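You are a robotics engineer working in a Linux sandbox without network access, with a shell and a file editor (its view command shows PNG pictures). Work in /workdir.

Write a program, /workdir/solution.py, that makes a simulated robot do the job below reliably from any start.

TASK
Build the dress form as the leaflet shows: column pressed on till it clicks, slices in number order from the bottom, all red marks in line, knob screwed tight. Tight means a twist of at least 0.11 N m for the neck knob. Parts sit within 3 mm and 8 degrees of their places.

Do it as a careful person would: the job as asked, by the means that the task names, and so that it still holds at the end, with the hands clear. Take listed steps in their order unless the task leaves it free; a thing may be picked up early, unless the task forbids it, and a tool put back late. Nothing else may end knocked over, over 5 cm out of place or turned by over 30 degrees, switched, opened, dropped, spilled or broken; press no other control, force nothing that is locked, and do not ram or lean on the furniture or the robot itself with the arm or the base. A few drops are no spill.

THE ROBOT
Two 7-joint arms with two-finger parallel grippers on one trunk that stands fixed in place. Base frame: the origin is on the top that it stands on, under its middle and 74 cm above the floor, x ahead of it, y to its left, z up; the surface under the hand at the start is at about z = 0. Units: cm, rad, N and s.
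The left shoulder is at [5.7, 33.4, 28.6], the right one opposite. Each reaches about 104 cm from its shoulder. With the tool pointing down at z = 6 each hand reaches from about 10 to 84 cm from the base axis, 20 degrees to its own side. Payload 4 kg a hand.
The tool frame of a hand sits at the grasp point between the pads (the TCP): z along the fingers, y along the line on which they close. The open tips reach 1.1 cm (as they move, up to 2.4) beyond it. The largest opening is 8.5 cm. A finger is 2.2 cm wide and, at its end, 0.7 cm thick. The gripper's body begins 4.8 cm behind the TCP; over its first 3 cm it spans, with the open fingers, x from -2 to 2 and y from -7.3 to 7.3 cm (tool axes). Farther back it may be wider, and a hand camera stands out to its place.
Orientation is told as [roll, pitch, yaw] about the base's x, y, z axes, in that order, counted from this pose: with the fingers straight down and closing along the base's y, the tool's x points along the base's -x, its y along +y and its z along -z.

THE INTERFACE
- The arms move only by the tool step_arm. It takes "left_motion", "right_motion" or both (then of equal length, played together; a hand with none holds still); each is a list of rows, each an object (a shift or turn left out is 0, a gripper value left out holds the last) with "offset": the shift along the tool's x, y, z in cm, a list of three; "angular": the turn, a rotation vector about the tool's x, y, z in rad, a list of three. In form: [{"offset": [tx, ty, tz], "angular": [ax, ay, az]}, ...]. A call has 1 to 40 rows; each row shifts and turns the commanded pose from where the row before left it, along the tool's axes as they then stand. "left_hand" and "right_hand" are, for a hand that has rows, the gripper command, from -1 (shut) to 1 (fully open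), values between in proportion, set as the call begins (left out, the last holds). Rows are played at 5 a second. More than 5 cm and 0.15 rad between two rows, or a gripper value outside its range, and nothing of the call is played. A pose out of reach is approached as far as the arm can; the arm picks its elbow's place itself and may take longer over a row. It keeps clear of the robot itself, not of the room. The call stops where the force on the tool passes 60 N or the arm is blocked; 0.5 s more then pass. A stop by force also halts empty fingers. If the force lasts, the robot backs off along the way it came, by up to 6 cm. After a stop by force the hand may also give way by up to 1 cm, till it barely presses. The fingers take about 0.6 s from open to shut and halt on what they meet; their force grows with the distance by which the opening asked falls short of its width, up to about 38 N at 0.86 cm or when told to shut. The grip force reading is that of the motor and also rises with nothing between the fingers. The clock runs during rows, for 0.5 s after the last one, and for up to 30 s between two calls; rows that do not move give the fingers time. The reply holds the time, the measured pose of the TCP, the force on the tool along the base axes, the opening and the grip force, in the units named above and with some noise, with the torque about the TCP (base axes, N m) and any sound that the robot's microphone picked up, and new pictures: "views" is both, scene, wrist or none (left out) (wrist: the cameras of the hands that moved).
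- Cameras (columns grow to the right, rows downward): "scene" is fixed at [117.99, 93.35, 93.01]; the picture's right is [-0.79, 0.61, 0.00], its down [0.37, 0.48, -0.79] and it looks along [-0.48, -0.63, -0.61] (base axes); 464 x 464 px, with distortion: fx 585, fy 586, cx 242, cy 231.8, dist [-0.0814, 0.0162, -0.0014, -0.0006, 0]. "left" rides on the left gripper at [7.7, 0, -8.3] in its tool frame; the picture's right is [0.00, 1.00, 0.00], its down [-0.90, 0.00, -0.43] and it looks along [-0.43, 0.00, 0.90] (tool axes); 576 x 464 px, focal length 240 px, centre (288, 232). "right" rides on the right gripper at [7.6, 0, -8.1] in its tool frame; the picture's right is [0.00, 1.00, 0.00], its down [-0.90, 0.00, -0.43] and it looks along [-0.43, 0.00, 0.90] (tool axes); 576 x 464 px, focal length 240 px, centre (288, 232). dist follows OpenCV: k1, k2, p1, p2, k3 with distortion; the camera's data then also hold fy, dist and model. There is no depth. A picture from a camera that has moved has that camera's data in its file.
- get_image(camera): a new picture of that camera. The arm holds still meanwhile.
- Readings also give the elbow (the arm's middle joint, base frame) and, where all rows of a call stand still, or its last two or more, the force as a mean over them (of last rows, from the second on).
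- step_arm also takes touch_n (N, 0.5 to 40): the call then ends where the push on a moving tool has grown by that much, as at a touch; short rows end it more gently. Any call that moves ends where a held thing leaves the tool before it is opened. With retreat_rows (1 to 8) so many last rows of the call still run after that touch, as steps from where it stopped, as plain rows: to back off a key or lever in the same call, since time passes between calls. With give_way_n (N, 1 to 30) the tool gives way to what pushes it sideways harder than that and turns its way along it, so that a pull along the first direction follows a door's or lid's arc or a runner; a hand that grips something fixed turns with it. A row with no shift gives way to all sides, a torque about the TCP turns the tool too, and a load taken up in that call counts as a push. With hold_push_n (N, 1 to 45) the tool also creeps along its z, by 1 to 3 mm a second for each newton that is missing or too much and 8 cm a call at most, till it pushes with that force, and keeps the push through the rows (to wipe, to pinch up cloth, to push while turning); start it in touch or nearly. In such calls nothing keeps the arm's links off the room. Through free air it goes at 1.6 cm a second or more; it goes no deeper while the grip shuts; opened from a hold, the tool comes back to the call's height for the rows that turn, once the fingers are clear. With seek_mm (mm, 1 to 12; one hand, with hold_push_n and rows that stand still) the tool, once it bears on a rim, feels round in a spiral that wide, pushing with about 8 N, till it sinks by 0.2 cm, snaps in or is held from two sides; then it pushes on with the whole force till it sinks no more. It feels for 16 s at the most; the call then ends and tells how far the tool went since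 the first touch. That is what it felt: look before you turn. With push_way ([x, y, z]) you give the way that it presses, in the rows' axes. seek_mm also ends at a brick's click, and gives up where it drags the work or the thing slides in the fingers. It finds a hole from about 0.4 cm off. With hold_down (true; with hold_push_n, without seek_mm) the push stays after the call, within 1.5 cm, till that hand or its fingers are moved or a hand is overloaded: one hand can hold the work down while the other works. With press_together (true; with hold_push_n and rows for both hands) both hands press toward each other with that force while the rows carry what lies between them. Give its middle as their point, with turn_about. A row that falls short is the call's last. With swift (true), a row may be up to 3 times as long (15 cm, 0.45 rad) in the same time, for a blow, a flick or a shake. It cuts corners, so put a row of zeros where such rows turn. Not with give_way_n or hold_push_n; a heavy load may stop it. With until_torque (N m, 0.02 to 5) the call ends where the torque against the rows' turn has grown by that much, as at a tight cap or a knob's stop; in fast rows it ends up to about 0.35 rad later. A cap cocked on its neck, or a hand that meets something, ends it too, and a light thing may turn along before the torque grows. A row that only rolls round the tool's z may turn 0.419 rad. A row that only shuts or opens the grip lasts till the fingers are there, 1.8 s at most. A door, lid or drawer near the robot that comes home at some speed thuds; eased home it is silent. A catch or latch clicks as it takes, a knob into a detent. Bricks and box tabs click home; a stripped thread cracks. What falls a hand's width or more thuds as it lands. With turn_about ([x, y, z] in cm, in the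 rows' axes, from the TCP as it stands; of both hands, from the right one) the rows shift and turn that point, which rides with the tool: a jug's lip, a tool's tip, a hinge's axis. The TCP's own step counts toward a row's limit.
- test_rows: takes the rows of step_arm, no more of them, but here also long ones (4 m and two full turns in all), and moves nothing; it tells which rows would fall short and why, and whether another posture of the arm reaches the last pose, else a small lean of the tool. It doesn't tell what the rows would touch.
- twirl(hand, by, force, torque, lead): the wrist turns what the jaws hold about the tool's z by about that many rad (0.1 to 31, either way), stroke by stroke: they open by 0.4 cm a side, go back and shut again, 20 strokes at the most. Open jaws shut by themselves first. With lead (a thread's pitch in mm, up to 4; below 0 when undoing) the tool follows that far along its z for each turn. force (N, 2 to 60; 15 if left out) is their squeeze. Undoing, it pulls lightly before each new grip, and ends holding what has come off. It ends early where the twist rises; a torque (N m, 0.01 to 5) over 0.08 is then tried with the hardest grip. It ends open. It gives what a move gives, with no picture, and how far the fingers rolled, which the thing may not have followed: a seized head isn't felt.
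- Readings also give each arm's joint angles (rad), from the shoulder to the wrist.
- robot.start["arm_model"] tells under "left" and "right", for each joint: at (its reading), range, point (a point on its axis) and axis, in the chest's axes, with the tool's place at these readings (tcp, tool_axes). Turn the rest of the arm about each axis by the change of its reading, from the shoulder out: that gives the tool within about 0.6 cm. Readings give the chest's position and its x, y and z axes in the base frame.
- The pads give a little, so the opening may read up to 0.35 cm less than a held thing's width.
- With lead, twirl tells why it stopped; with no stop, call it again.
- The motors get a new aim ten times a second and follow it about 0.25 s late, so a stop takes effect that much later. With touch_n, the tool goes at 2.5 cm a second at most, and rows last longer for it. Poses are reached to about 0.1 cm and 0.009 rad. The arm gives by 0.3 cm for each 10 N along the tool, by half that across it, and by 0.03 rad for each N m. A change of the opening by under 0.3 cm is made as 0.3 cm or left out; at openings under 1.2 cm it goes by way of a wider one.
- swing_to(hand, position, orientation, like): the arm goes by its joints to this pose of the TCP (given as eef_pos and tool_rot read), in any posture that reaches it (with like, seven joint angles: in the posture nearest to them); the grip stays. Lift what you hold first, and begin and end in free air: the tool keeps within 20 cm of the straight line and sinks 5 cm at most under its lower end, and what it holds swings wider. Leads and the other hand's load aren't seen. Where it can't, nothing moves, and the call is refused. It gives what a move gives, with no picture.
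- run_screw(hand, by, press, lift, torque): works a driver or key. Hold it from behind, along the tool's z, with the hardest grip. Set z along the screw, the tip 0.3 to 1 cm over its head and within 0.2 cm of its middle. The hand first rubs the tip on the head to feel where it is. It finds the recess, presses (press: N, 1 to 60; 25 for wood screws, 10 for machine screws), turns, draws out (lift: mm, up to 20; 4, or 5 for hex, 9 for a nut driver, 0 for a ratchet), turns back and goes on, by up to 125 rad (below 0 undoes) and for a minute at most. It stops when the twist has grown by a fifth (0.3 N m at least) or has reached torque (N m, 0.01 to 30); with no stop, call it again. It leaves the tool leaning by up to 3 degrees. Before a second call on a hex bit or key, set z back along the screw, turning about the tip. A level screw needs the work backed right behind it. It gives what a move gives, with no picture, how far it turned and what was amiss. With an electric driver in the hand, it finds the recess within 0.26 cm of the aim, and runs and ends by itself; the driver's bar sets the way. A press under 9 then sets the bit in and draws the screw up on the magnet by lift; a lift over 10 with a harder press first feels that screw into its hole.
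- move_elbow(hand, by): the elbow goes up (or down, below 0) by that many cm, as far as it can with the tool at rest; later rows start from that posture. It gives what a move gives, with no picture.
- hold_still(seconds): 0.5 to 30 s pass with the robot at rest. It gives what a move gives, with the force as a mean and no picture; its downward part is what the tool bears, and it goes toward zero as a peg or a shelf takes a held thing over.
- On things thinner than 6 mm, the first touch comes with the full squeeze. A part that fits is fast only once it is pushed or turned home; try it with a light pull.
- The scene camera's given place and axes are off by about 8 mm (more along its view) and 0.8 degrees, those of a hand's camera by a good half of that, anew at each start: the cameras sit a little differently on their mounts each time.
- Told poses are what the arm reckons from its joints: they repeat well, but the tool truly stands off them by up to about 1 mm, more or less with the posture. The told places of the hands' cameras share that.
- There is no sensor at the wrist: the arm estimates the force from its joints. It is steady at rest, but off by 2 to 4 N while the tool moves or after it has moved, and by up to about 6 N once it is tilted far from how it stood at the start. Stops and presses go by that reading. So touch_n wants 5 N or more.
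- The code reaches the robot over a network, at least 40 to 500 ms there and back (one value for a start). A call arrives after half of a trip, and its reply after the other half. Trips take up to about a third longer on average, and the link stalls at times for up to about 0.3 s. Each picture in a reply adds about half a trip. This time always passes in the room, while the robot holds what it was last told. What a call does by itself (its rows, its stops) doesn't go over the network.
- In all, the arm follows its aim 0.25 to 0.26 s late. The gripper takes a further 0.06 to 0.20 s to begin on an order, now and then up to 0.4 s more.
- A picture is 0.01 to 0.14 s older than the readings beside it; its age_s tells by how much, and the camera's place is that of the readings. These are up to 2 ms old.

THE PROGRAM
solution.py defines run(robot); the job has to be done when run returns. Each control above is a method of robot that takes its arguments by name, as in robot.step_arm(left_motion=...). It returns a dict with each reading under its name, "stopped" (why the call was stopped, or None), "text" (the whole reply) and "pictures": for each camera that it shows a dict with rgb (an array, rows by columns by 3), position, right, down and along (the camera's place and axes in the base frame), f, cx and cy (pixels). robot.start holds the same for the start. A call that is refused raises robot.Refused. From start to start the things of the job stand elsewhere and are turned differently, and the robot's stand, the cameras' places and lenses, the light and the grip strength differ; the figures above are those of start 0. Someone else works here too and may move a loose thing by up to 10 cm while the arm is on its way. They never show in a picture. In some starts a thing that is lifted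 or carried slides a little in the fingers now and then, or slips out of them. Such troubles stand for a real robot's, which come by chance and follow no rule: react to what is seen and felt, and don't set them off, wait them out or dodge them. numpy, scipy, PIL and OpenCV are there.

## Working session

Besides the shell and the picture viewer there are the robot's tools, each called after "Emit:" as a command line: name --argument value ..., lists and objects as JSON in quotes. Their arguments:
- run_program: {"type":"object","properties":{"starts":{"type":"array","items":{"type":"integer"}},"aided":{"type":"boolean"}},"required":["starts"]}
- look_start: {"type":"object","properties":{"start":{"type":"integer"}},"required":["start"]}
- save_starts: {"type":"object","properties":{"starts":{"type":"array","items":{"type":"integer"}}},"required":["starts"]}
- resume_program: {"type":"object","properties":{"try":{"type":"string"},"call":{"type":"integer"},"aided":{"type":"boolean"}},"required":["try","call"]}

Start 0 reads:
t: 0.0
left_eef_pos: [46.46, 28.29, 25.42]
left_tool_rot: [0.0, -0.002, 0.0]
left_ft_force: [0.0, 0.0, 0.0]
left_torque: [0.0, 0.0, 0.0]
left_grip_width: 8.53
left_grip_force: 0.1
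left_joint angles: [-0.688, 0.607, -1.295, 1.67, 0.602, 1.33, 2.429]
left_elbow: [23.49, 48.7, 63.49]
right_eef_pos: [44.27, -12.26, 27.68]
right_tool_rot: [0.0, 0.0, 0.0]
right_ft_force: [0.0, 0.0, 0.0]
right_torque: [0.0, 0.0, 0.0]
right_grip_width: 8.53
right_grip_force: 0.0
right_joint angles: [0.061, 0.4, -0.628, 1.541, 0.241, 1.279, 2.421]
right_elbow: [21.99, -32.71, 67.5]
chest position: [-0.0, 0.0, 28.56]
chest axes: [[1.0, 0.0, 0.0], [0.0, 1.0, 0.0], [0.0, 0.0, 1.0]]
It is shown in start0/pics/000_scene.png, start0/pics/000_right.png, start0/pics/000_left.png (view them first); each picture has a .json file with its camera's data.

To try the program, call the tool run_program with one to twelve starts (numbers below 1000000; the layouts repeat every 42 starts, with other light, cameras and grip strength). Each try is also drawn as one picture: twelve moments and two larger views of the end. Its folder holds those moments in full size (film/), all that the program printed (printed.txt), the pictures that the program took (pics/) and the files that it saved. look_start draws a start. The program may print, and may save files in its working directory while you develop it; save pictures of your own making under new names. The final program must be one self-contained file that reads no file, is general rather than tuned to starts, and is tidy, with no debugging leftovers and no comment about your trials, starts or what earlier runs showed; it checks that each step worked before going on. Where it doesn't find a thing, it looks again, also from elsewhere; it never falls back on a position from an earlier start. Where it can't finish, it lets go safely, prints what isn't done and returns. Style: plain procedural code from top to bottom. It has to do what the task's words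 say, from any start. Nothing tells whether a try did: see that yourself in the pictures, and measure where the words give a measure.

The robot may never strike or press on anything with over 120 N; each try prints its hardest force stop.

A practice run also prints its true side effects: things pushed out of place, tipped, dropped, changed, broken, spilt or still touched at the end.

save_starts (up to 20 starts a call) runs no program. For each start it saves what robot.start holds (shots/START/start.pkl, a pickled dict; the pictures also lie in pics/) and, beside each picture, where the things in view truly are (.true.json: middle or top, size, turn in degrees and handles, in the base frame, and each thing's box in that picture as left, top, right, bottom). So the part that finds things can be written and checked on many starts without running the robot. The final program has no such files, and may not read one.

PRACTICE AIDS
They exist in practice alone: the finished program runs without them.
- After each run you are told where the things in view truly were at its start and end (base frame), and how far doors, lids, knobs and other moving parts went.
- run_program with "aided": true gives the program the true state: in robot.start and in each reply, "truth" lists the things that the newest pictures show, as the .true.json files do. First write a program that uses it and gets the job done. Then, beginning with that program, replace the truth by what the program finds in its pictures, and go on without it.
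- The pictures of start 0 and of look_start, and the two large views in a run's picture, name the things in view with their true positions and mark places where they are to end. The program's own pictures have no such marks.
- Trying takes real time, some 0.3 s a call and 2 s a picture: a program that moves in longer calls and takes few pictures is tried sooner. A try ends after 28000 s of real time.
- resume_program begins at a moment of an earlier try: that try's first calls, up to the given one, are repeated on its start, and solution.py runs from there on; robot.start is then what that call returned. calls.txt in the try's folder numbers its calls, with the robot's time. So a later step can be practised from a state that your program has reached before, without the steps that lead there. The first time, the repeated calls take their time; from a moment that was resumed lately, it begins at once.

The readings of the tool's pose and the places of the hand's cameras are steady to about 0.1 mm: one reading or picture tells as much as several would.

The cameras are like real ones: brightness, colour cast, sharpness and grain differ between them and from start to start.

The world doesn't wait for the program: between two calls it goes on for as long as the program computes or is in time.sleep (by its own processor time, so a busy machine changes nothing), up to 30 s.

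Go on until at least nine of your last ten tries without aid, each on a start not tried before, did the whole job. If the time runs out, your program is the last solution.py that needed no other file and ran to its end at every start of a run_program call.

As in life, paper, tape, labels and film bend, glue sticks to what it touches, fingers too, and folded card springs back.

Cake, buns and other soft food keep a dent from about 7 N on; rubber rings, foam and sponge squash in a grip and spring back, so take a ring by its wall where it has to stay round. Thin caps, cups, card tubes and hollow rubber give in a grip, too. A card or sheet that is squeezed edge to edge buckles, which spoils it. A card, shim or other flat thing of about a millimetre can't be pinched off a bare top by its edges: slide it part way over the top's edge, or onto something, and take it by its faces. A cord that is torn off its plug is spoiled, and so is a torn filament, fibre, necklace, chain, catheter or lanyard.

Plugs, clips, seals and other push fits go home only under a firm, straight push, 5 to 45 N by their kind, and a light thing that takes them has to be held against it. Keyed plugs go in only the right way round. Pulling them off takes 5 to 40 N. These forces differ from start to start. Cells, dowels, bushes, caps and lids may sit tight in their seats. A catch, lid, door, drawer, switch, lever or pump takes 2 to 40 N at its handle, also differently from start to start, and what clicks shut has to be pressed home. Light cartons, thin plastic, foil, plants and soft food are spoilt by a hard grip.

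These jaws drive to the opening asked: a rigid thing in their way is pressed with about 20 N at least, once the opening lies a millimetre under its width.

```bash
cd /workdir; ls -laR . | head -50; cat start0/pics/*.json; nproc; free -g; python3 -c "import cv2,scipy,numpy,sys;print(cv2.__version__,scipy.__version__,numpy.__version__,sys.version)"
```

```text
.:
total 16
drwxr-xr-x  4 agent agent 4096 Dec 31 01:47 .
drwxr-xr-x 22 root  root  4096 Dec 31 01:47 ..
drwxr-xr-x  2 agent agent 4096 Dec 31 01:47 pics
drwxr-xr-x  3 agent agent 4096 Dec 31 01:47 start0

./pics:
total 8
drwxr-xr-x 2 agent agent 4096 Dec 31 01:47 .
drwxr-xr-x 4 agent agent 4096 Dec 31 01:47 ..

./start0:
total 12
drwxr-xr-x 3 agent agent 4096 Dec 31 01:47 .
drwxr-xr-x 4 agent agent 4096 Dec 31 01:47 ..
drwxr-xr-x 2 agent agent 4096 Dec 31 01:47 pics

./start0/pics:
total 1052
drwxr-xr-x 2 agent agent   4096 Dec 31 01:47 .
drwxr-xr-x 3 agent agent   4096 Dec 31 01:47 ..
-rw-r--r-- 1 agent agent    189 Jan  1  1970 000_left.json
-rw-r--r-- 1 agent agent 333413 Jan  1  1970 000_left.png
-rw-r--r-- 1 agent agent    192 Jan  1  1970 000_right.json
-rw-r--r-- 1 agent agent 350064 Jan  1  1970 000_right.png
-rw-r--r-- 1 agent agent    276 Jan  1  1970 000_scene.json
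-rw-r--r-- 1 agent agent 367028 Jan  1  1970 000_scene.png
{"position": [38.79, 28.28, 33.72], "right": [0.001, 1.0, 0.0012], "down": [0.903, -0.0014, 0.4297], "along": [0.4297, 0.0007, -0.903], "f": 240.1, "cx": 288.0, "cy": 232.0, "age_s": 0.032}{"position": [36.69, -12.21, 35.76], "right": [0.0009, 1.0, 0.0022], "down": [0.9033, -0.0018, 0.4291], "along": [0.4291, 0.0015, -0.9033], "f": 240.1, "cx": 288.0, "cy": 232.0, "age_s": 0.05}{"position": [117.99, 93.35, 93.01], "right": [-0.7918, 0.6107, 0.0], "down": [0.3722, 0.4825, -0.7929], "along": [-0.4842, -0.6278, -0.6094], "f": 585.0, "cx": 242.0, "cy": 231.8, "fy": 586.0, "dist": [-0.0814, 0.0162, -0.0014, -0.0006, 0], "model": "radial", "age_s": 0.019}2
               total        used        free      shared  buff/cache   available
Mem:               3           0           3           0           0           3
Swap:              0           0           0
4.12.0 1.16.1 2.3.5 3.13.15 (main, Aug  5 2026, 12:25:43) [GCC 15.3.0]
```

View /workdir/start0/pics/000_scene.png

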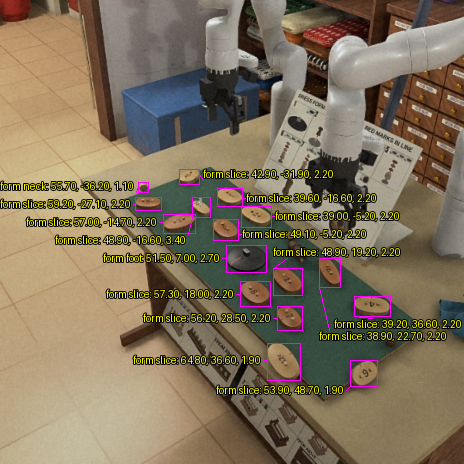

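View /workdir/start0/pics/000_right.png

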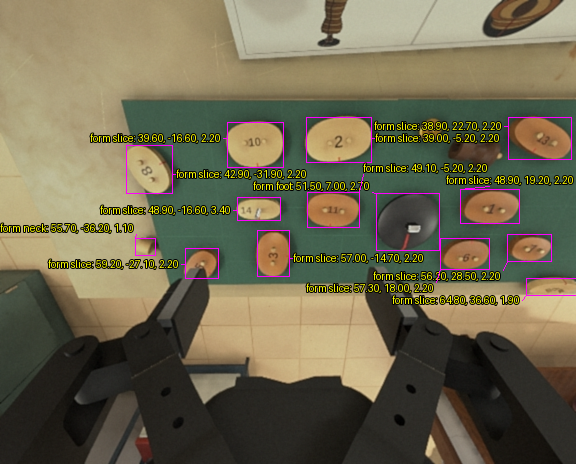

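View /workdir/start0/pics/000_left.png

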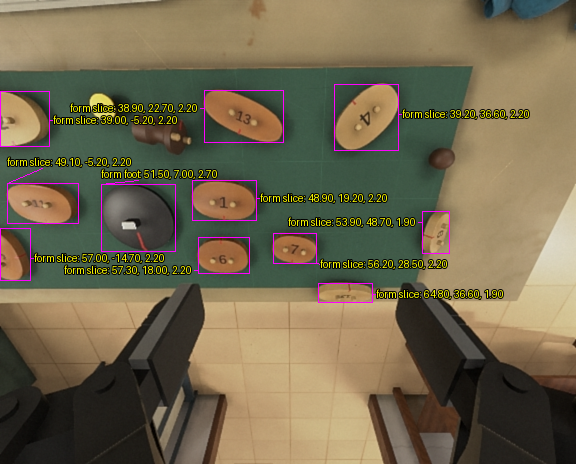

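Emit:
save_starts --starts '[0,1,2,3,4,5,6,7,8,9,10,11,12,13,14,15,16,17,18,19]'

```text
shots/0: start.pkl, pics/000_scene.true.json, pics/000_right.true.json, pics/000_left.true.json
shots/1: start.pkl, pics/000_scene.true.json, pics/000_right.true.json, pics/000_left.true.json
shots/2: start.pkl, pics/000_scene.true.json, pics/000_right.true.json, pics/000_left.true.json
shots/3: start.pkl, pics/000_scene.true.json, pics/000_right.true.json, pics/000_left.true.json
shots/4: start.pkl, pics/000_scene.true.json, pics/000_right.true.json, pics/000_left.true.json
shots/5: start.pkl, pics/000_scene.true.json, pics/000_right.true.json, pics/000_left.true.json
shots/6: start.pkl, pics/000_scene.true.json, pics/000_right.true.json, pics/000_left.true.json
shots/7: start.pkl, pics/000_scene.true.json, pics/000_right.true.json, pics/000_left.true.json
shots/8: start.pkl, pics/000_scene.true.json, pics/000_right.true.json, pics/000_left.true.json
shots/9: start.pkl, pics/000_scene.true.json, pics/000_right.true.json, pics/000_left.true.json
shots/10: start.pkl, pics/000_scene.true.json, pics/000_right.true.json, pics/000_left.true.json
shots/11: start.pkl, pics/000_scene.true.json, pics/000_right.true.json, pics/000_left.true.json
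shots/12: start.pkl, pics/000_scene.true.json, pics/000_right.true.json, pics/000_left.true.json
shots/13: start.pkl, pics/000_scene.true.json, pics/000_right.true.json, pics/000_left.true.json
shots/14: start.pkl, pics/000_scene.true.json, pics/000_right.true.json, pics/000_left.true.json
shots/15: start.pkl, pics/000_scene.true.json, pics/000_right.true.json, pics/000_left.true.json
shots/16: start.pkl, pics/000_scene.true.json, pics/000_right.true.json, pics/000_left.true.json
shots/17: start.pkl, pics/000_scene.true.json, pics/000_right.true.json, pics/000_left.true.json
shots/18: start.pkl, pics/000_scene.true.json, pics/000_right.true.json, pics/000_left.true.json
shots/19: start.pkl, pics/000_scene.true.json, pics/000_right.true.json, pics/000_left.true.json
```

```bash
cd /workdir; ls -R shots | head -40; cat shots/0/pics/*scene.true.json
```

```text
shots:
0
1
10
11
12
13
14
15
16
17
18
19
2
3
4
5
6
7
8
9

shots/0:
pics
start.pkl

shots/0/pics:
000_left.json
000_left.png
000_left.true.json
000_right.json
000_right.png
000_right.true.json
000_scene.json
000_scene.png
000_scene.true.json

shots/1:
pics
start.pkl
{"time_s": 0.0, "things": [{"name": "form foot", "centre": [51.5, 7.0, 2.7], "size": [9.6, 9.6, 3.0], "yaw": 90.0, "tilt": 0, "foot_top_z": [1.2, 4.2], "box": [226, 245, 266, 272]}, {"name": "form slice", "centre": [48.9, 19.2, 2.2], "size": [8.2, 5.1, 1.9], "yaw": 84.0, "tilt": 0, "foot_top_z": [1.2, 3.1], "box": [273, 268, 302, 295]}, {"name": "form slice", "centre": [39.0, -5.2, 2.2], "size": [8.8, 5.5, 1.9], "yaw": 97.0, "tilt": 0, "foot_top_z": [1.2, 3.1], "box": [241, 206, 271, 227]}, {"name": "form slice", "centre": [57.0, -14.7, 2.2], "size": [8.4, 5.4, 1.9], "yaw": 175.0, "tilt": 0, "foot_top_z": [1.2, 3.1], "box": [163, 214, 195, 233]}, {"name":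 "form slice", "centre": [39.2, 36.6, 2.2], "size": [7.7, 4.8, 1.9], "yaw": -45.0, "tilt": 0, "foot_top_z": [1.2, 3.1], "box": [354, 296, 390, 316]}, {"name": "form slice", "centre": [59.2, -27.1, 2.2], "size": [6.8, 4.4, 1.9], "yaw": 141.0, "tilt": 0, "foot_top_z": [1.2, 3.1], "box": [135, 197, 161, 210]}, {"name": "form slice", "centre": [53.9, 48.7, 1.9], "size": [6.0, 4.0, 1.9], "yaw": 1.0, "tilt": 33, "foot_top_z": [0.0, 3.8], "box": [350, 360, 377, 386]}, {"name": "form slice", "centre": [56.2, 28.5, 2.2], "size": [6.3, 4.3, 1.9], "yaw": 80.0, "tilt": 0, "foot_top_z": [1.2, 3.1], "box": [277, 306, 302, 330]}, {"name": "form slice", "centre": [42.9, -31.9, 2.2], "size": [6.8, 4.8, 1.9], "yaw": -156.0, "tilt": 0, "foot_top_z": [1.2, 3.1], "box": [179, 169, 199, 184]}, {"name": "form slice", "centre": [57.3, 18.0, 2.2], "size": [7.3, 5.4, 1.9], "yaw": -91.0, "tilt": 0, "foot_top_z": [1.2, 3.1], "box": [240, 281, 270, 306]}, {"name": "form slice", "centre": [39.6, -16.6, 2.2], "size": [7.6, 5.8, 1.9], "yaw": 94.0, "tilt": 0, "foot_top_z": [1.2, 3.1], "box": [217, 188, 242, 206]}, {"name": "form slice", "centre": [49.1, -5.2, 2.2], "size": [7.9, 5.3, 1.9], "yaw": 84.0, "tilt": 0, "foot_top_z": [1.2, 3.1], "box": [213, 219, 238, 240]}, {"name": "form slice", "centre": [64.8, 36.6, 1.9], "size": [8.6, 4.6, 1.9], "yaw": -97.0, "tilt": 26, "foot_top_z": [-0.2, 4.0], "box": [267, 343, 300, 380]}, {"name": "form slice", "centre": [38.9, 22.7, 2.2], "size": [9.2, 3.8, 1.9], "yaw": 67.0, "tilt": 0, "foot_top_z": [1.2, 3.1], "box": [319, 258, 340, 287]}, {"name": "form slice", "centre": [48.9, -16.6, 3.4], "size": [6.6, 3.2, 4.3], "yaw": 90.0, "tilt": 0, "foot_top_z": [1.2, 5.5], "box": [192, 197, 210, 217]}, {"name": "form neck", "centre": [55.7, -36.2, 1.1], "size": [2.4, 2.3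, 2.0], "yaw": -22.0, "tilt": 90, "foot_top_z": [0.0, 2.3], "box": [138, 182, 148, 192]}]}
```

```bash
cd /workdir; python3 -c "
import json,pickle
for s in range(0,6):
    print('start',s)
    seen=set()
    for c in ['scene','left','right']:
        for t in json.load(open(f'shots/{s}/pics/000_{c}.true.json'))['things']:
            k=(t['name'],tuple(t['centre']))
            if k in seen: continue
            seen.add(k)
            t=dict(t);t.pop('box')
            print('  ',c,t)
d=pickle.load(open('shots/0/start.pkl','rb'))
for k,v in d.items():
    if k=='pictures':
        for c,p in v.items(): print(c,{a:(b if a!='rgb' else b.shape) for a,b in p.items()})
    else: print(k,v)
"
python3 -c "
from PIL import Image
im=Image.new('RGB',(464*4,464*3))
for s in range(12):
    im.paste(Image.open(f'/workdir/shots/{s}/pics/000_scene.png'),((s%4)*464,(s//4)*464))
im.save('/tmp/m.png')
"
```

```text
start 0
   scene {'name': 'form foot', 'centre': [51.5, 7.0, 2.7], 'size': [9.6, 9.6, 3.0], 'yaw': 90.0, 'tilt': 0, 'foot_top_z': [1.2, 4.2]}
   scene {'name': 'form slice', 'centre': [48.9, 19.2, 2.2], 'size': [8.2, 5.1, 1.9], 'yaw': 84.0, 'tilt': 0, 'foot_top_z': [1.2, 3.1]}
   scene {'name': 'form slice', 'centre': [39.0, -5.2, 2.2], 'size': [8.8, 5.5, 1.9], 'yaw': 97.0, 'tilt': 0, 'foot_top_z': [1.2, 3.1]}
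   scene {'name': 'form slice', 'centre': [57.0, -14.7, 2.2], 'size': [8.4, 5.4, 1.9], 'yaw': 175.0, 'tilt': 0, 'foot_top_z': [1.2, 3.1]}
   scene {'name': 'form slice', 'centre': [39.2, 36.6, 2.2], 'size': [7.7, 4.8, 1.9], 'yaw': -45.0, 'tilt': 0, 'foot_top_z': [1.2, 3.1]}
   scene {'name': 'form slice', 'centre': [59.2, -27.1, 2.2], 'size': [6.8, 4.4, 1.9], 'yaw': 141.0, 'tilt': 0, 'foot_top_z': [1.2, 3.1]}
   scene {'name': 'form slice', 'centre': [53.9, 48.7, 1.9], 'size': [6.0, 4.0, 1.9], 'yaw': 1.0, 'tilt': 33, 'foot_top_z': [0.0, 3.8]}
   scene {'name': 'form slice', 'centre': [56.2, 28.5, 2.2], 'size': [6.3, 4.3, 1.9], 'yaw': 80.0, 'tilt': 0, 'foot_top_z': [1.2, 3.1]}
   scene {'name': 'form slice', 'centre': [42.9, -31.9, 2.2], 'size': [6.8, 4.8, 1.9], 'yaw': -156.0, 'tilt': 0, 'foot_top_z': [1.2, 3.1]}
   scene {'name': 'form slice', 'centre': [57.3, 18.0, 2.2], 'size': [7.3, 5.4, 1.9], 'yaw': -91.0, 'tilt': 0, 'foot_top_z': [1.2, 3.1]}
   scene {'name': 'form slice', 'centre': [39.6, -16.6, 2.2], 'size': [7.6, 5.8, 1.9], 'yaw': 94.0, 'tilt': 0, 'foot_top_z': [1.2, 3.1]}
   scene {'name': 'form slice', 'centre': [49.1, -5.2, 2.2], 'size': [7.9, 5.3, 1.9], 'yaw': 84.0, 'tilt': 0, 'foot_top_z': [1.2, 3.1]}
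   scene {'name': 'form slice', 'centre': [64.8, 36.6, 1.9], 'size': [8.6, 4.6, 1.9], 'yaw': -97.0, 'tilt': 26, 'foot_top_z': [-0.2, 4.0]}
   scene {'name': 'form slice', 'centre': [38.9, 22.7, 2.2], 'size': [9.2, 3.8, 1.9], 'yaw': 67.0, 'tilt': 0, 'foot_top_z': [1.2, 3.1]}
   scene {'name': 'form slice', 'centre': [48.9, -16.6, 3.4], 'size': [6.6, 3.2, 4.3], 'yaw': 90.0, 'tilt': 0, 'foot_top_z': [1.2, 5.5]}
   scene {'name': 'form neck', 'centre': [55.7, -36.2, 1.1], 'size': [2.4, 2.3, 2.0], 'yaw': -22.0, 'tilt': 90, 'foot_top_z': [0.0, 2.3]}
start 1
   scene {'name': 'form foot', 'centre': [49.6, 10.1, 2.7], 'size': [9.6, 9.6, 3.0], 'yaw': 158.0, 'tilt': 0, 'foot_top_z': [1.2, 4.2]}
   scene {'name': 'form slice', 'centre': [32.7, 12.6, 2.2], 'size': [8.2, 5.1, 1.9], 'yaw': -123.0, 'tilt': 0, 'foot_top_z': [1.2, 3.1]}
   scene {'name': 'form slice', 'centre': [46.9, -13.0, 2.2], 'size': [8.8, 5.5, 1.9], 'yaw': -125.0, 'tilt': 0, 'foot_top_z': [1.2, 3.1]}
   scene {'name': 'form slice', 'centre': [70.0, -7.2, 2.2], 'size': [8.4, 5.4, 1.9], 'yaw': 35.0, 'tilt': 0, 'foot_top_z': [1.2, 3.1]}
   scene {'name': 'form slice', 'centre': [13.9, 15.3, 2.2], 'size': [7.7, 4.8, 1.9], 'yaw': 70.0, 'tilt': 0, 'foot_top_z': [1.2, 3.1]}
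   scene {'name': 'form slice', 'centre': [78.6, -10.2, 2.2], 'size': [6.8, 4.4, 1.9], 'yaw': 22.0, 'tilt': 0, 'foot_top_z': [1.2, 3.1]}
   scene {'name': 'form slice', 'centre': [17.1, 38.4, 1.7], 'size': [6.0, 4.0, 1.9], 'yaw': 136.0, 'tilt': 14, 'foot_top_z': [0.0, 3.3]}
   scene {'name': 'form slice', 'centre': [26.9, 43.9, 1.9], 'size': [6.3, 4.3, 1.9], 'yaw': 50.0, 'tilt': 18, 'foot_top_z': [-0.1, 3.8]}
   scene {'name': 'form slice', 'centre': [67.3, -26.0, 2.2], 'size': [6.8, 4.8, 1.9], 'yaw': -94.0, 'tilt': 0, 'foot_top_z': [1.2, 3.1]}
   scene {'name': 'form slice', 'centre': [45.7, 24.9, 1.9], 'size': [7.3, 5.4, 1.9], 'yaw': 163.0, 'tilt': 19, 'foot_top_z': [-0.4, 4.2]}
   scene {'name': 'form slice', 'centre': [41.5, -6.2, 2.2], 'size': [7.6, 5.8, 1.9], 'yaw': 44.0, 'tilt': 0, 'foot_top_z': [1.2, 3.1]}
   scene {'name': 'form slice', 'centre': [52.6, -4.3, 2.2], 'size': [7.9, 5.3, 1.9], 'yaw': 129.0, 'tilt': 0, 'foot_top_z': [1.2, 3.1]}
   scene {'name': 'form slice', 'centre': [36.6, 32.6, 2.2], 'size': [8.6, 4.6, 1.9], 'yaw': 116.0, 'tilt': 0, 'foot_top_z': [1.2, 3.1]}
   scene {'name': 'form slice', 'centre': [28.2, 5.9, 2.2], 'size': [9.2, 3.8, 1.9], 'yaw': 132.0, 'tilt': 0, 'foot_top_z': [1.2, 3.1]}
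   scene {'name': 'form slice', 'centre': [59.6, -13.3, 3.4], 'size': [6.6, 3.2, 4.3], 'yaw': 90.0, 'tilt': 0, 'foot_top_z': [1.2, 5.5]}
   scene {'name': 'form neck', 'centre': [80.5, -18.5, 1.1], 'size': [2.4, 2.3, 2.0], 'yaw': -137.0, 'tilt': 90, 'foot_top_z': [-0.5, 2.8]}
start 2
   scene {'name': 'form foot', 'centre': [45.6, 6.0, 2.7], 'size': [9.6, 9.6, 3.0], 'yaw': 135.0, 'tilt': 0, 'foot_top_z': [1.2, 4.2]}
   scene {'name': 'form slice', 'centre': [35.1, 12.8, 2.2], 'size': [8.2, 5.1, 1.9], 'yaw': 129.0, 'tilt': 0, 'foot_top_z': [1.2, 3.1]}
   scene {'name': 'form slice', 'centre': [45.4, -11.5, 2.2], 'size': [8.8, 5.5, 1.9], 'yaw': 142.0, 'tilt': 0, 'foot_top_z': [1.2, 3.1]}
   scene {'name': 'form slice', 'centre': [74.7, -4.0, 1.9], 'size': [8.4, 5.4, 1.9], 'yaw': 147.0, 'tilt': 20, 'foot_top_z': [-0.2, 3.9]}
   scene {'name': 'form slice', 'centre': [20.2, 14.0, 2.2], 'size': [7.7, 4.8, 1.9], 'yaw': 135.0, 'tilt': 0, 'foot_top_z': [1.2, 3.1]}
   scene {'name': 'form slice', 'centre': [59.4, 2.6, 2.2], 'size': [6.8, 4.4, 1.9], 'yaw': 139.0, 'tilt': 0, 'foot_top_z': [1.2, 3.1]}
   scene {'name': 'form slice', 'centre': [19.9, 26.9, 2.2], 'size': [6.0, 4.0, 1.9], 'yaw': 0.0, 'tilt': 0, 'foot_top_z': [1.2, 3.1]}
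   scene {'name': 'form slice', 'centre': [31.8, 22.7, 2.2], 'size': [6.3, 4.3, 1.9], 'yaw': 28.0, 'tilt': 0, 'foot_top_z': [1.2, 3.1]}
   scene {'name': 'form slice', 'centre': [79.9, -17.2, 2.2], 'size': [6.8, 4.8, 1.9], 'yaw': -148.0, 'tilt': 0, 'foot_top_z': [1.2, 3.1]}
   scene {'name': 'form slice', 'centre': [48.2, 20.8, 2.2], 'size': [7.3, 5.4, 1.9], 'yaw': 33.0, 'tilt': 0, 'foot_top_z': [1.2, 3.1]}
   scene {'name': 'form slice', 'centre': [58.1, -16.3, 2.2], 'size': [7.6, 5.8, 1.9], 'yaw': -39.0, 'tilt': 0, 'foot_top_z': [1.2, 3.1]}
   scene {'name': 'form slice', 'centre': [52.6, -4.3, 2.2], 'size': [7.9, 5.3, 1.9], 'yaw': 129.0, 'tilt': 0, 'foot_top_z': [1.2, 3.1]}
   scene {'name': 'form slice', 'centre': [31.8, 35.7, 2.2], 'size': [8.6, 4.6, 1.9], 'yaw': 28.0, 'tilt': 0, 'foot_top_z': [1.2, 3.1]}
   scene {'name': 'form slice', 'centre': [28.2, 5.9, 2.2], 'size': [9.2, 3.8, 1.9], 'yaw': 132.0, 'tilt': 0, 'foot_top_z': [1.2, 3.1]}
   scene {'name': 'form slice', 'centre': [65.5, -21.0, 3.4], 'size': [6.6, 3.2, 4.3], 'yaw': 63.0, 'tilt': 0, 'foot_top_z': [1.2, 5.5]}
   scene {'name': 'form neck', 'centre': [64.9, -29.1, 2.2], 'size': [2.4, 2.3, 2.0], 'yaw': 161.0, 'tilt': 0, 'foot_top_z': [1.2, 3.2]}
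start 3
   scene {'name': 'form foot', 'centre': [56.5, 12.0, 2.7], 'size': [9.6, 9.6, 3.0], 'yaw': 90.0, 'tilt': 0, 'foot_top_z': [1.2, 4.2]}
   scene {'name': 'form slice', 'centre': [53.9, 24.2, 2.2], 'size': [8.2, 5.1, 1.9], 'yaw': 84.0, 'tilt': 0, 'foot_top_z': [1.2, 3.1]}
   scene {'name': 'form slice', 'centre': [44.0, -0.2, 2.2], 'size': [8.8, 5.5, 1.9], 'yaw': 97.0, 'tilt': 0, 'foot_top_z': [1.2, 3.1]}
   scene {'name': 'form slice', 'centre': [63.7, -11.6, 2.2], 'size': [8.4, 5.4, 1.9], 'yaw': 87.0, 'tilt': 0, 'foot_top_z': [1.2, 3.1]}
   scene {'name': 'form slice', 'centre': [39.4, 38.3, 2.2], 'size': [7.7, 4.8, 1.9], 'yaw': -150.0, 'tilt': 0, 'foot_top_z': [1.2, 3.1]}
   scene {'name': 'form slice', 'centre': [64.8, -2.5, 2.2], 'size': [6.8, 4.4, 1.9], 'yaw': 27.0, 'tilt': 0, 'foot_top_z': [1.2, 3.1]}
   scene {'name': 'form slice', 'centre': [59.4, 48.9, 2.2], 'size': [6.0, 4.0, 1.9], 'yaw': 138.0, 'tilt': 0, 'foot_top_z': [1.2, 3.1]}
   scene {'name': 'form slice', 'centre': [54.1, 35.6, 2.2], 'size': [6.3, 4.3, 1.9], 'yaw': 97.0, 'tilt': 0, 'foot_top_z': [1.2, 3.1]}
   scene {'name': 'form slice', 'centre': [52.6, -29.4, 2.1], 'size': [6.8, 4.8, 1.9], 'yaw': 134.0, 'tilt': 21, 'foot_top_z': [-0.3, 4.4]}
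   scene {'name': 'form slice', 'centre': [66.4, 24.2, 2.2], 'size': [7.3, 5.4, 1.9], 'yaw': -89.0, 'tilt': 0, 'foot_top_z': [1.2, 3.1]}
   scene {'name': 'form slice', 'centre': [69.7, -21.6, 1.9], 'size': [7.6, 5.8, 1.9], 'yaw': 82.0, 'tilt': 21, 'foot_top_z': [-0.2, 4.1]}
   scene {'name': 'form slice', 'centre': [54.1, -0.2, 2.2], 'size': [7.9, 5.3, 1.9], 'yaw': 84.0, 'tilt': 0, 'foot_top_z': [1.2, 3.1]}
   scene {'name': 'form slice', 'centre': [67.4, 37.6, 2.2], 'size': [8.6, 4.6, 1.9], 'yaw': -174.0, 'tilt': 0, 'foot_top_z': [1.2, 3.1]}
   scene {'name': 'form slice', 'centre': [42.1, 19.6, 2.2], 'size': [9.2, 3.8, 1.9], 'yaw': -93.0, 'tilt': 0, 'foot_top_z': [1.2, 3.1]}
   scene {'name': 'form slice', 'centre': [52.1, -20.4, 3.4], 'size': [6.6, 3.2, 4.3], 'yaw': 162.0, 'tilt': 0, 'foot_top_z': [1.2, 5.5]}
   scene {'name': 'form neck', 'centre': [61.8, -26.8, 2.2], 'size': [2.4, 2.3, 2.0], 'yaw': -41.0, 'tilt': 0, 'foot_top_z': [1.2, 3.2]}
start 4
   scene {'name': 'form foot', 'centre': [49.1, 2.5, 2.7], 'size': [9.6, 9.6, 3.0], 'yaw': 135.0, 'tilt': 0, 'foot_top_z': [1.2, 4.2]}
   scene {'name': 'form slice', 'centre': [32.3, 18.0, 2.2], 'size': [8.2, 5.1, 1.9], 'yaw': -118.0, 'tilt': 0, 'foot_top_z': [1.2, 3.1]}
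   scene {'name': 'form slice', 'centre': [48.9, -15.0, 2.2], 'size': [8.8, 5.5, 1.9], 'yaw': 142.0, 'tilt': 0, 'foot_top_z': [1.2, 3.1]}
   scene {'name': 'form slice', 'centre': [70.4, -11.4, 2.2], 'size': [8.4, 5.4, 1.9], 'yaw': -101.0, 'tilt': 0, 'foot_top_z': [1.2, 3.1]}
   scene {'name': 'form slice', 'centre': [18.0, 12.0, 2.2], 'size': [7.7, 4.8, 1.9], 'yaw': 173.0, 'tilt': 0, 'foot_top_z': [1.2, 3.1]}
   scene {'name': 'form slice', 'centre': [66.4, 2.7, 2.2], 'size': [6.8, 4.4, 1.9], 'yaw': -120.0, 'tilt': 0, 'foot_top_z': [1.2, 3.1]}
   scene {'name': 'form slice', 'centre': [27.2, 25.8, 2.2], 'size': [6.0, 4.0, 1.9], 'yaw': -58.0, 'tilt': 0, 'foot_top_z': [1.2, 3.1]}
   scene {'name': 'form slice', 'centre': [31.9, 32.8, 2.2], 'size': [6.3, 4.3, 1.9], 'yaw': -117.0, 'tilt': 0, 'foot_top_z': [1.2, 3.1]}
   scene {'name': 'form slice', 'centre': [84.0, -13.9, 2.0], 'size': [6.8, 4.8, 1.9], 'yaw': -142.0, 'tilt': 19, 'foot_top_z': [-0.1, 4.1]}
   scene {'name': 'form slice', 'centre': [45.9, 16.5, 2.2], 'size': [7.3, 5.4, 1.9], 'yaw': 135.0, 'tilt': 0, 'foot_top_z': [1.2, 3.1]}
   scene {'name': 'form slice', 'centre': [67.7, -27.6, 2.2], 'size': [7.6, 5.8, 1.9], 'yaw': 112.0, 'tilt': 0, 'foot_top_z': [1.2, 3.1]}
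   scene {'name': 'form slice', 'centre': [56.1, -7.8, 2.2], 'size': [7.9, 5.3, 1.9], 'yaw': 129.0, 'tilt': 0, 'foot_top_z': [1.2, 3.1]}
   scene {'name': 'form slice', 'centre': [42.2, 26.1, 2.2], 'size': [8.6, 4.6, 1.9], 'yaw': 134.0, 'tilt': 0, 'foot_top_z': [1.2, 3.1]}
   scene {'name': 'form slice', 'centre': [28.5, 4.2, 2.2], 'size': [9.2, 3.8, 1.9], 'yaw': 101.0, 'tilt': 0, 'foot_top_z': [1.2, 3.1]}
   scene {'name': 'form slice', 'centre': [58.7, -19.2, 3.4], 'size': [6.6, 3.2, 4.3], 'yaw': 15.0, 'tilt': 0, 'foot_top_z': [1.2, 5.5]}
   scene {'name': 'form neck', 'centre': [73.4, 0.2, 1.1], 'size': [2.4, 2.3, 2.0], 'yaw': -50.0, 'tilt': 90, 'foot_top_z': [-0.3, 2.6]}
start 5
   scene {'name': 'form foot', 'centre': [56.5, 2.0, 2.7], 'size': [9.6, 9.6, 3.0], 'yaw': 90.0, 'tilt': 0, 'foot_top_z': [1.2, 4.2]}
   scene {'name': 'form slice', 'centre': [53.9, 14.2, 2.2], 'size': [8.2, 5.1, 1.9], 'yaw': 84.0, 'tilt': 0, 'foot_top_z': [1.2, 3.1]}
   scene {'name': 'form slice', 'centre': [44.1, -6.7, 2.2], 'size': [8.8, 5.5, 1.9], 'yaw': 22.0, 'tilt': 0, 'foot_top_z': [1.2, 3.1]}
   scene {'name': 'form slice', 'centre': [66.7, -23.8, 2.2], 'size': [8.4, 5.4, 1.9], 'yaw': 109.0, 'tilt': 0, 'foot_top_z': [1.2, 3.1]}
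   scene {'name': 'form slice', 'centre': [38.1, 29.3, 1.9], 'size': [7.7, 4.8, 1.9], 'yaw': -104.0, 'tilt': 22, 'foot_top_z': [-0.3, 4.0]}
   scene {'name': 'form slice', 'centre': [66.3, -12.2, 2.2], 'size': [6.8, 4.4, 1.9], 'yaw': -10.0, 'tilt': 0, 'foot_top_z': [1.2, 3.1]}
   scene {'name': 'form slice', 'centre': [46.0, 34.0, 2.2], 'size': [6.0, 4.0, 1.9], 'yaw': 88.0, 'tilt': 0, 'foot_top_z': [1.2, 3.1]}
   scene {'name': 'form slice', 'centre': [51.3, 25.7, 2.2], 'size': [6.3, 4.3, 1.9], 'yaw': 154.0, 'tilt': 0, 'foot_top_z': [1.2, 3.1]}
   scene {'name': 'form slice', 'centre': [56.3, -34.5, 2.2], 'size': [6.8, 4.8, 1.9], 'yaw': -166.0, 'tilt': 0, 'foot_top_z': [1.2, 3.1]}
   scene {'name': 'form slice', 'centre': [62.1, 14.1, 2.2], 'size': [7.3, 5.4, 1.9], 'yaw': 64.0, 'tilt': 0, 'foot_top_z': [1.2, 3.1]}
   scene {'name': 'form slice', 'centre': [44.6, -21.6, 2.2], 'size': [7.6, 5.8, 1.9], 'yaw': 94.0, 'tilt': 0, 'foot_top_z': [1.2, 3.1]}
   scene {'name': 'form slice', 'centre': [54.1, -10.2, 2.2], 'size': [7.9, 5.3, 1.9], 'yaw': 84.0, 'tilt': 0, 'foot_top_z': [1.2, 3.1]}
   scene {'name': 'form slice', 'centre': [66.8, 35.6, 2.2], 'size': [8.6, 4.6, 1.9], 'yaw': 150.0, 'tilt': 0, 'foot_top_z': [1.2, 3.1]}
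   scene {'name': 'form slice', 'centre': [44.1, 14.2, 2.2], 'size': [9.2, 3.8, 1.9], 'yaw': 87.0, 'tilt': 0, 'foot_top_z': [1.2, 3.1]}
   scene {'name': 'form slice', 'centre': [52.4, -20.1, 3.4], 'size': [6.6, 3.2, 4.3], 'yaw': 102.0, 'tilt': 0, 'foot_top_z': [1.2, 5.5]}
   scene {'name': 'form neck', 'centre': [49.2, -33.8, 2.2], 'size': [2.4, 2.3, 2.0], 'yaw': -136.0, 'tilt': 0, 'foot_top_z': [1.2, 3.2]}
stopped None
text t: 0.0
left_eef_pos: [46.46, 28.29, 25.42]
left_tool_rot: [0.0, -0.002, 0.0]
left_ft_force: [0.0, 0.0, 0.0]
left_torque: [0.0, 0.0, 0.0]
left_grip_width: 8.53
left_grip_force: 0.1
left_joint angles: [-0.688, 0.607, -1.295, 1.67, 0.602, 1.33, 2.429]
left_elbow: [23.49, 48.7, 63.49]
right_eef_pos: [44.27, -12.26, 27.68]
right_tool_rot: [0.0, 0.0, 0.0]
right_ft_force: [0.0, 0.0, 0.0]
right_torque: [0.0, 0.0, 0.0]
right_grip_width: 8.53
right_grip_force: 0.0
right_joint angles: [0.061, 0.4, -0.628, 1.541, 0.241, 1.279, 2.421]
right_elbow: [21.99, -32.71, 67.5]
chest position: [-0.0, 0.0, 28.56]
chest axes: [[1.0, 0.0, 0.0], [0.0, 1.0, 0.0], [0.0, 0.0, 1.0]]
t 0.0
left_eef_pos [46.46, 28.29, 25.42]
left_tool_rot [0.0, -0.002, 0.0]
left_ft_force [0.0, 0.0, 0.0]
left_torque [0.0, 0.0, 0.0]
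left_grip_width 8.53
left_grip_force 0.1
left_joint angles [-0.688, 0.607, -1.295, 1.67, 0.602, 1.33, 2.429]
left_elbow [23.49, 48.7, 63.49]
right_eef_pos [44.27, -12.26, 27.68]
right_tool_rot [0.0, 0.0, 0.0]
right_ft_force [0.0, 0.0, 0.0]
right_torque [0.0, 0.0, 0.0]
right_grip_width 8.53
right_grip_force 0.0
right_joint angles [0.061, 0.4, -0.628, 1.541, 0.241, 1.279, 2.421]
right_elbow [21.99, -32.71, 67.5]
chest position [-0.0, 0.0, 28.56]
chest axes [[1.0, 0.0, 0.0], [0.0, 1.0, 0.0], [0.0, 0.0, 1.0]]
scene {'position': array([117.99,  93.35,  93.01]), 'right': array([-0.7918,  0.6107,  0.    ]), 'down': array([ 0.3722,  0.4825, -0.7929]), 'along': array([-0.4842, -0.6278, -0.6094]), 'f': 585.0, 'cx': 242.0, 'cy': 231.8, 'fy': 586.0, 'dist': array([-0.0814,  0.0162, -0.0014, -0.0006,  0.    ]), 'model': 'radial', 'age_s': 0.019, 'rgb': (464, 464, 3)}
right {'position': array([ 36.69, -12.21,  35.76]), 'right': array([9.0e-04, 1.0e+00, 2.2e-03]), 'down': array([ 0.9033, -0.0018,  0.4291]), 'along': array([ 0.4291,  0.0015, -0.9033]), 'f': 240.1, 'cx': 288.0, 'cy': 232.0, 'age_s': 0.05, 'rgb': (464, 576, 3)}
left {'position': array([38.79, 28.28, 33.72]), 'right': array([0.001 , 1.    , 0.0012]), 'down': array([ 0.903 , -0.0014,  0.4297]), 'along': array([ 4.297e-01,  7.000e-04, -9.030e-01]), 'f': 240.1, 'cx': 288.0, 'cy': 232.0, 'age_s': 0.032, 'rgb': (464, 576, 3)}
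arm_model {'left': {'at': [-0.68783, 0.60807, -1.29416, 1.67028, 0.60231, 1.33064, 2.4302], 'range': [[-3.05433, 3.05433], [-2.19911, 2.19911], [-3.05433, 3.05433], [0.03491, 2.53073], [-3.05433, 3.05433], [-2.04204, 2.04204], [-3.05433, 3.05433]], 'point': [[6.0, 33.0, -12.83], [5.66, 33.42, 0.0], [14.54, 41.54, 17.27], [23.55, 48.71, 34.89], [38.61, 35.04, 30.3], [46.4, 28.31, 27.79], [46.41, 28.3, 11.05]], 'axis': [[0.0, 0.0, -1.0], [-0.6348, 0.7726, 0.0], [0.4414, 0.3627, 0.8207], [0.4367, 0.7122, -0.5496], [0.7361, -0.6341, -0.2368], [0.6528, 0.7575, 0.001], [0.0015, 0.0, -1.0]], 'slides': [False, False, False, False, False, False, False], 'tcp': [46.44, 28.3, -3.16], 'tool_axes': [[-1.0, -0.0002, -0.0015], [-0.0002, 1.0, 0.0], [0.0015, 0.0, -1.0]]}, 'right': {'at': [0.06021, 0.39985, -0.62867, 1.5406, 0.24086, 1.2788, 2.42095], 'range': [[-3.05433, 3.05433], [-2.19911, 2.19911], [-3.05433, 3.05433], [0.03491, 2.53073], [-3.05433, 3.05433], [-2.04204, 2.04204], [-3.05433, 3.05433]], 'point': [[6.0, -33.0, -12.83], [6.03, -33.54, 0.0], [14.25, -33.68, 19.38], [22.05, -32.69, 38.91], [36.67, -19.02, 33.07], [44.28, -12.31, 30.03], [44.28, -12.28, 13.28]], 'axis': [[0.0, 0.0, 1.0], [-0.0602, 0.9982, 0.0], [-0.3886, -0.0235, -0.9211], [-0.5894, 0.7747, 0.2289], [-0.7196, -0.6323, 0.287], [-0.66, 0.7513, 0.0004], [-0.0004, -0.0008, 1.0]], 'slides': [False, False, False, False, False, False, False], 'tcp': [44.28, -12.27, -0.92], 'tool_axes': [[-1.0, -0.0001, -0.0004], [-0.0001, 1.0, 0.0009], [0.0004, 0.0008, -1.0]]}}
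```

View /tmp/m.png

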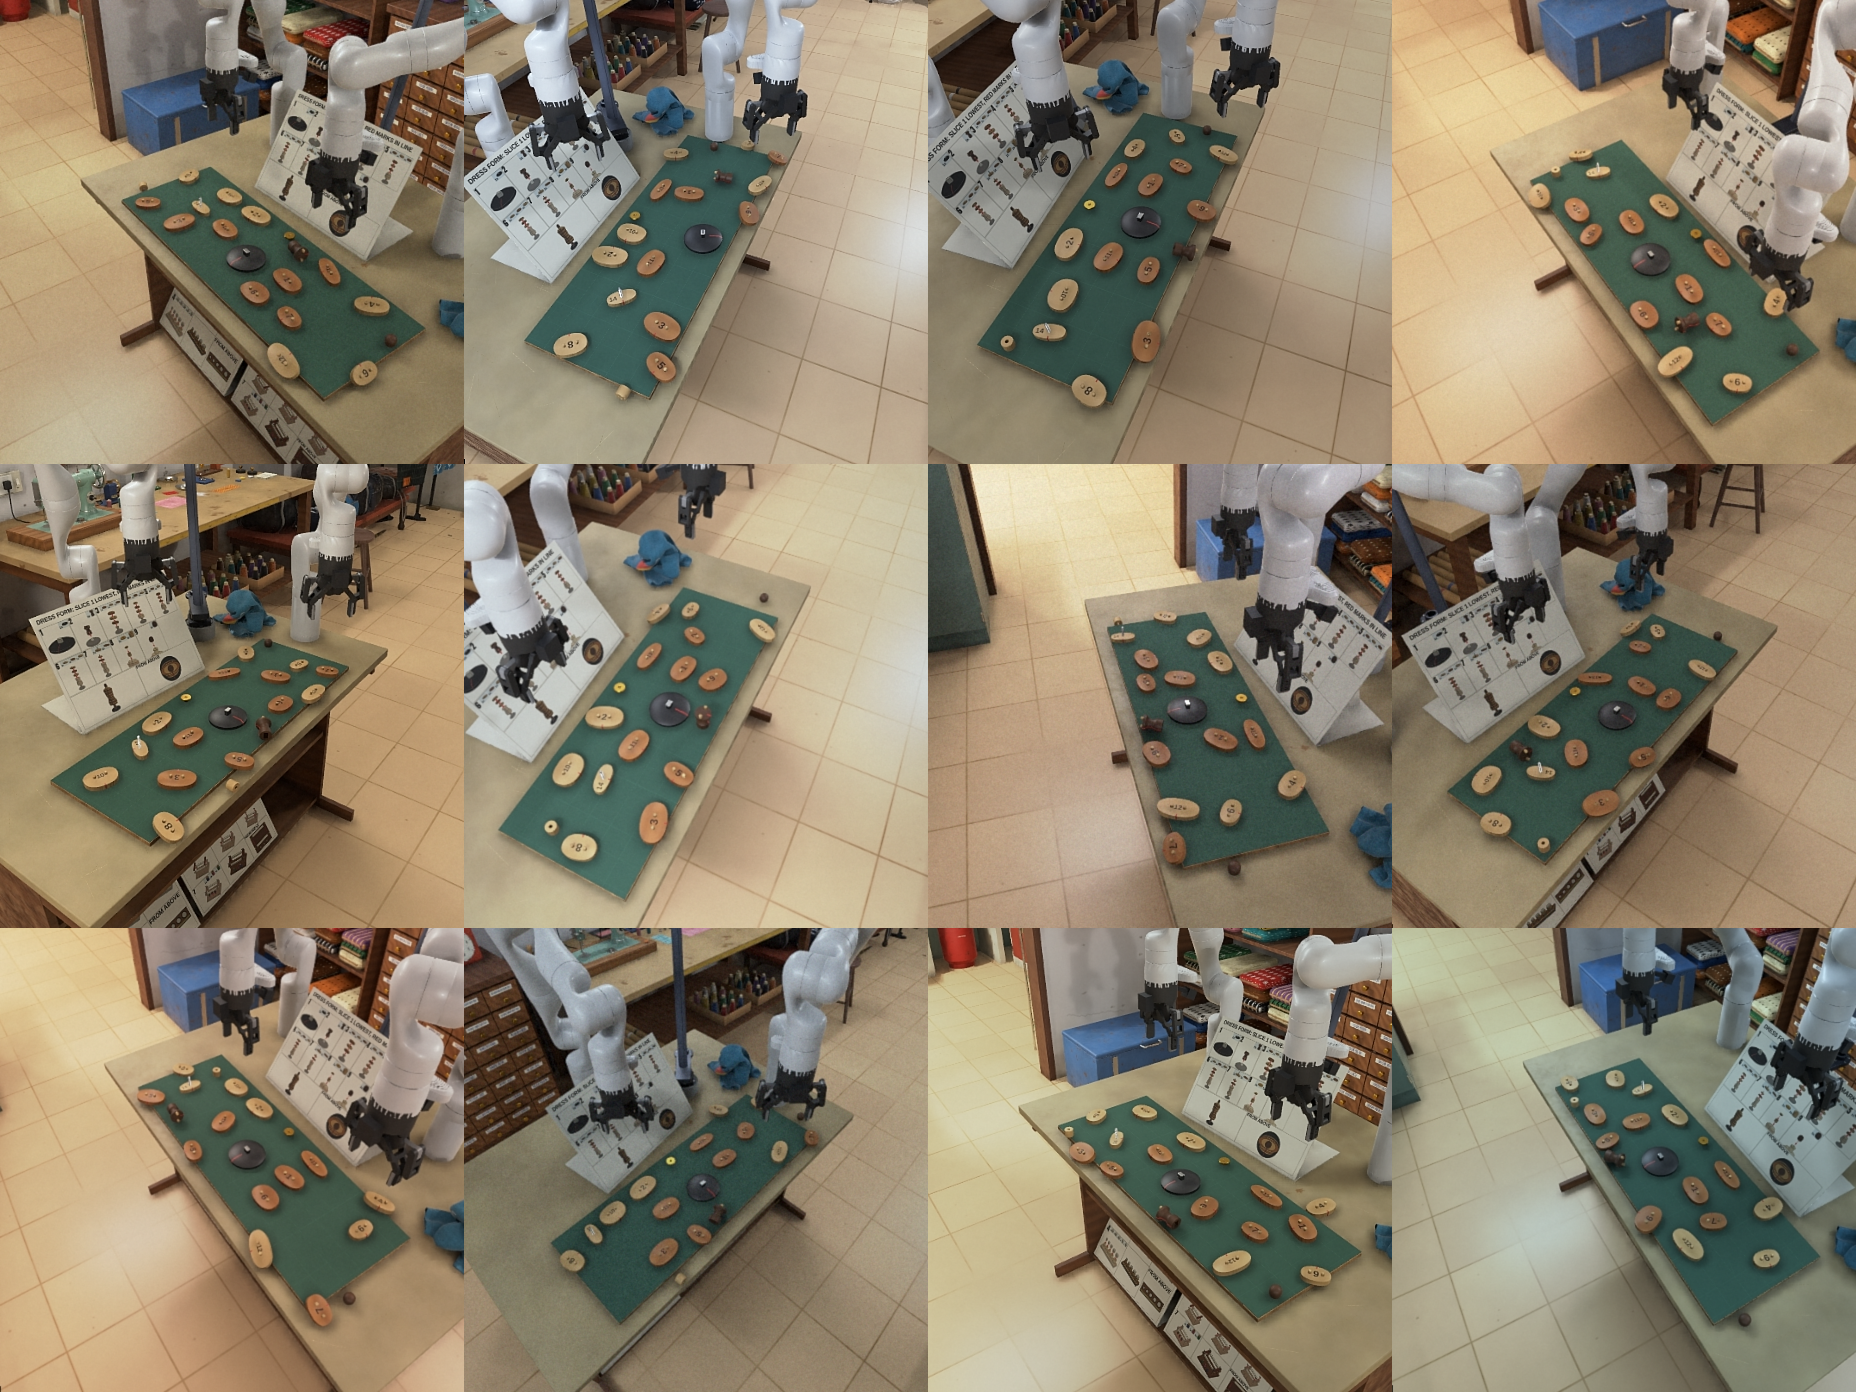

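```bash
mkdir -p /workdir/dev && cd /workdir/dev && cat > lib0.py <<'EOF'
import math, time, pickle
import numpy as np, cv2
from scipy.spatial.transform import Rotation as Rot
R0 = np.diag([-1.0, 1.0, -1.0])
S = {}
def rpy_R(rpy): return Rot.from_euler('xyz', rpy).as_matrix() @ R0
def R_rpy(R): return Rot.from_matrix(R @ R0.T).as_euler('xyz')
def pose(h): return np.array(S['r'][h+'_eef_pos'], float), rpy_R(S['r'][h+'_tool_rot'])
def rows_to(p0,R0_,p1,R1,step=4.0,turn=0.14):
    rv = Rot.from_matrix(R0_.T@R1).as_rotvec()
    n = max(1,int(math.ceil(max(np.linalg.norm(p1-p0)/step, np.linalg.norm(rv)/turn))))
    rows=[];R=R0_
    for i in range(n):
        rows.append({'offset':(R.T@((p1-p0)/n)).tolist(),'angular':(rv/n).tolist()})
        R=R@Rot.from_rotvec(rv/n).as_matrix()
    return rows
def move(robot,h,p,R,grip=None,views=None,step=4.0,**kw):
    p0,Ra=pose(h)
    rows=rows_to(p0,Ra,np.array(p,float),R,step)
    a={h+'_motion':rows}
    if grip is not None: a[h+'_hand']=grip
    if views: a['views']=views
    S['r']=robot.step_arm(**a,**kw)
    return S['r']
def look_R(cam_dir, up=(0,0,1)):
    pass
EOF
cat > e1.py <<'EOF'
def run(robot):
    S['r']=robot.start
    print(robot.start.get('truth'))
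    r=robot.swing_to(hand='right',position=[40,-8,30],orientation=[0,0,0]); S['r']=r
    print(r['text'])
    for p,o in [([36,5,24],[0,-0.45,3.14]),([33,-2,22],[0,-0.5,3.14]),([33,12,22],[0,-0.5,3.14])]:
        try:
            r=robot.swing_to(hand='right',position=p,orientation=o); S['r']=r
            print(r['text'])
            r=robot.get_image(camera='right')
            print(r['text'], r.keys())
        except robot.Refused as e: print('ref',e)
EOF
cat lib0.py e1.py > ../solution.py
```

```text
(no output)
```

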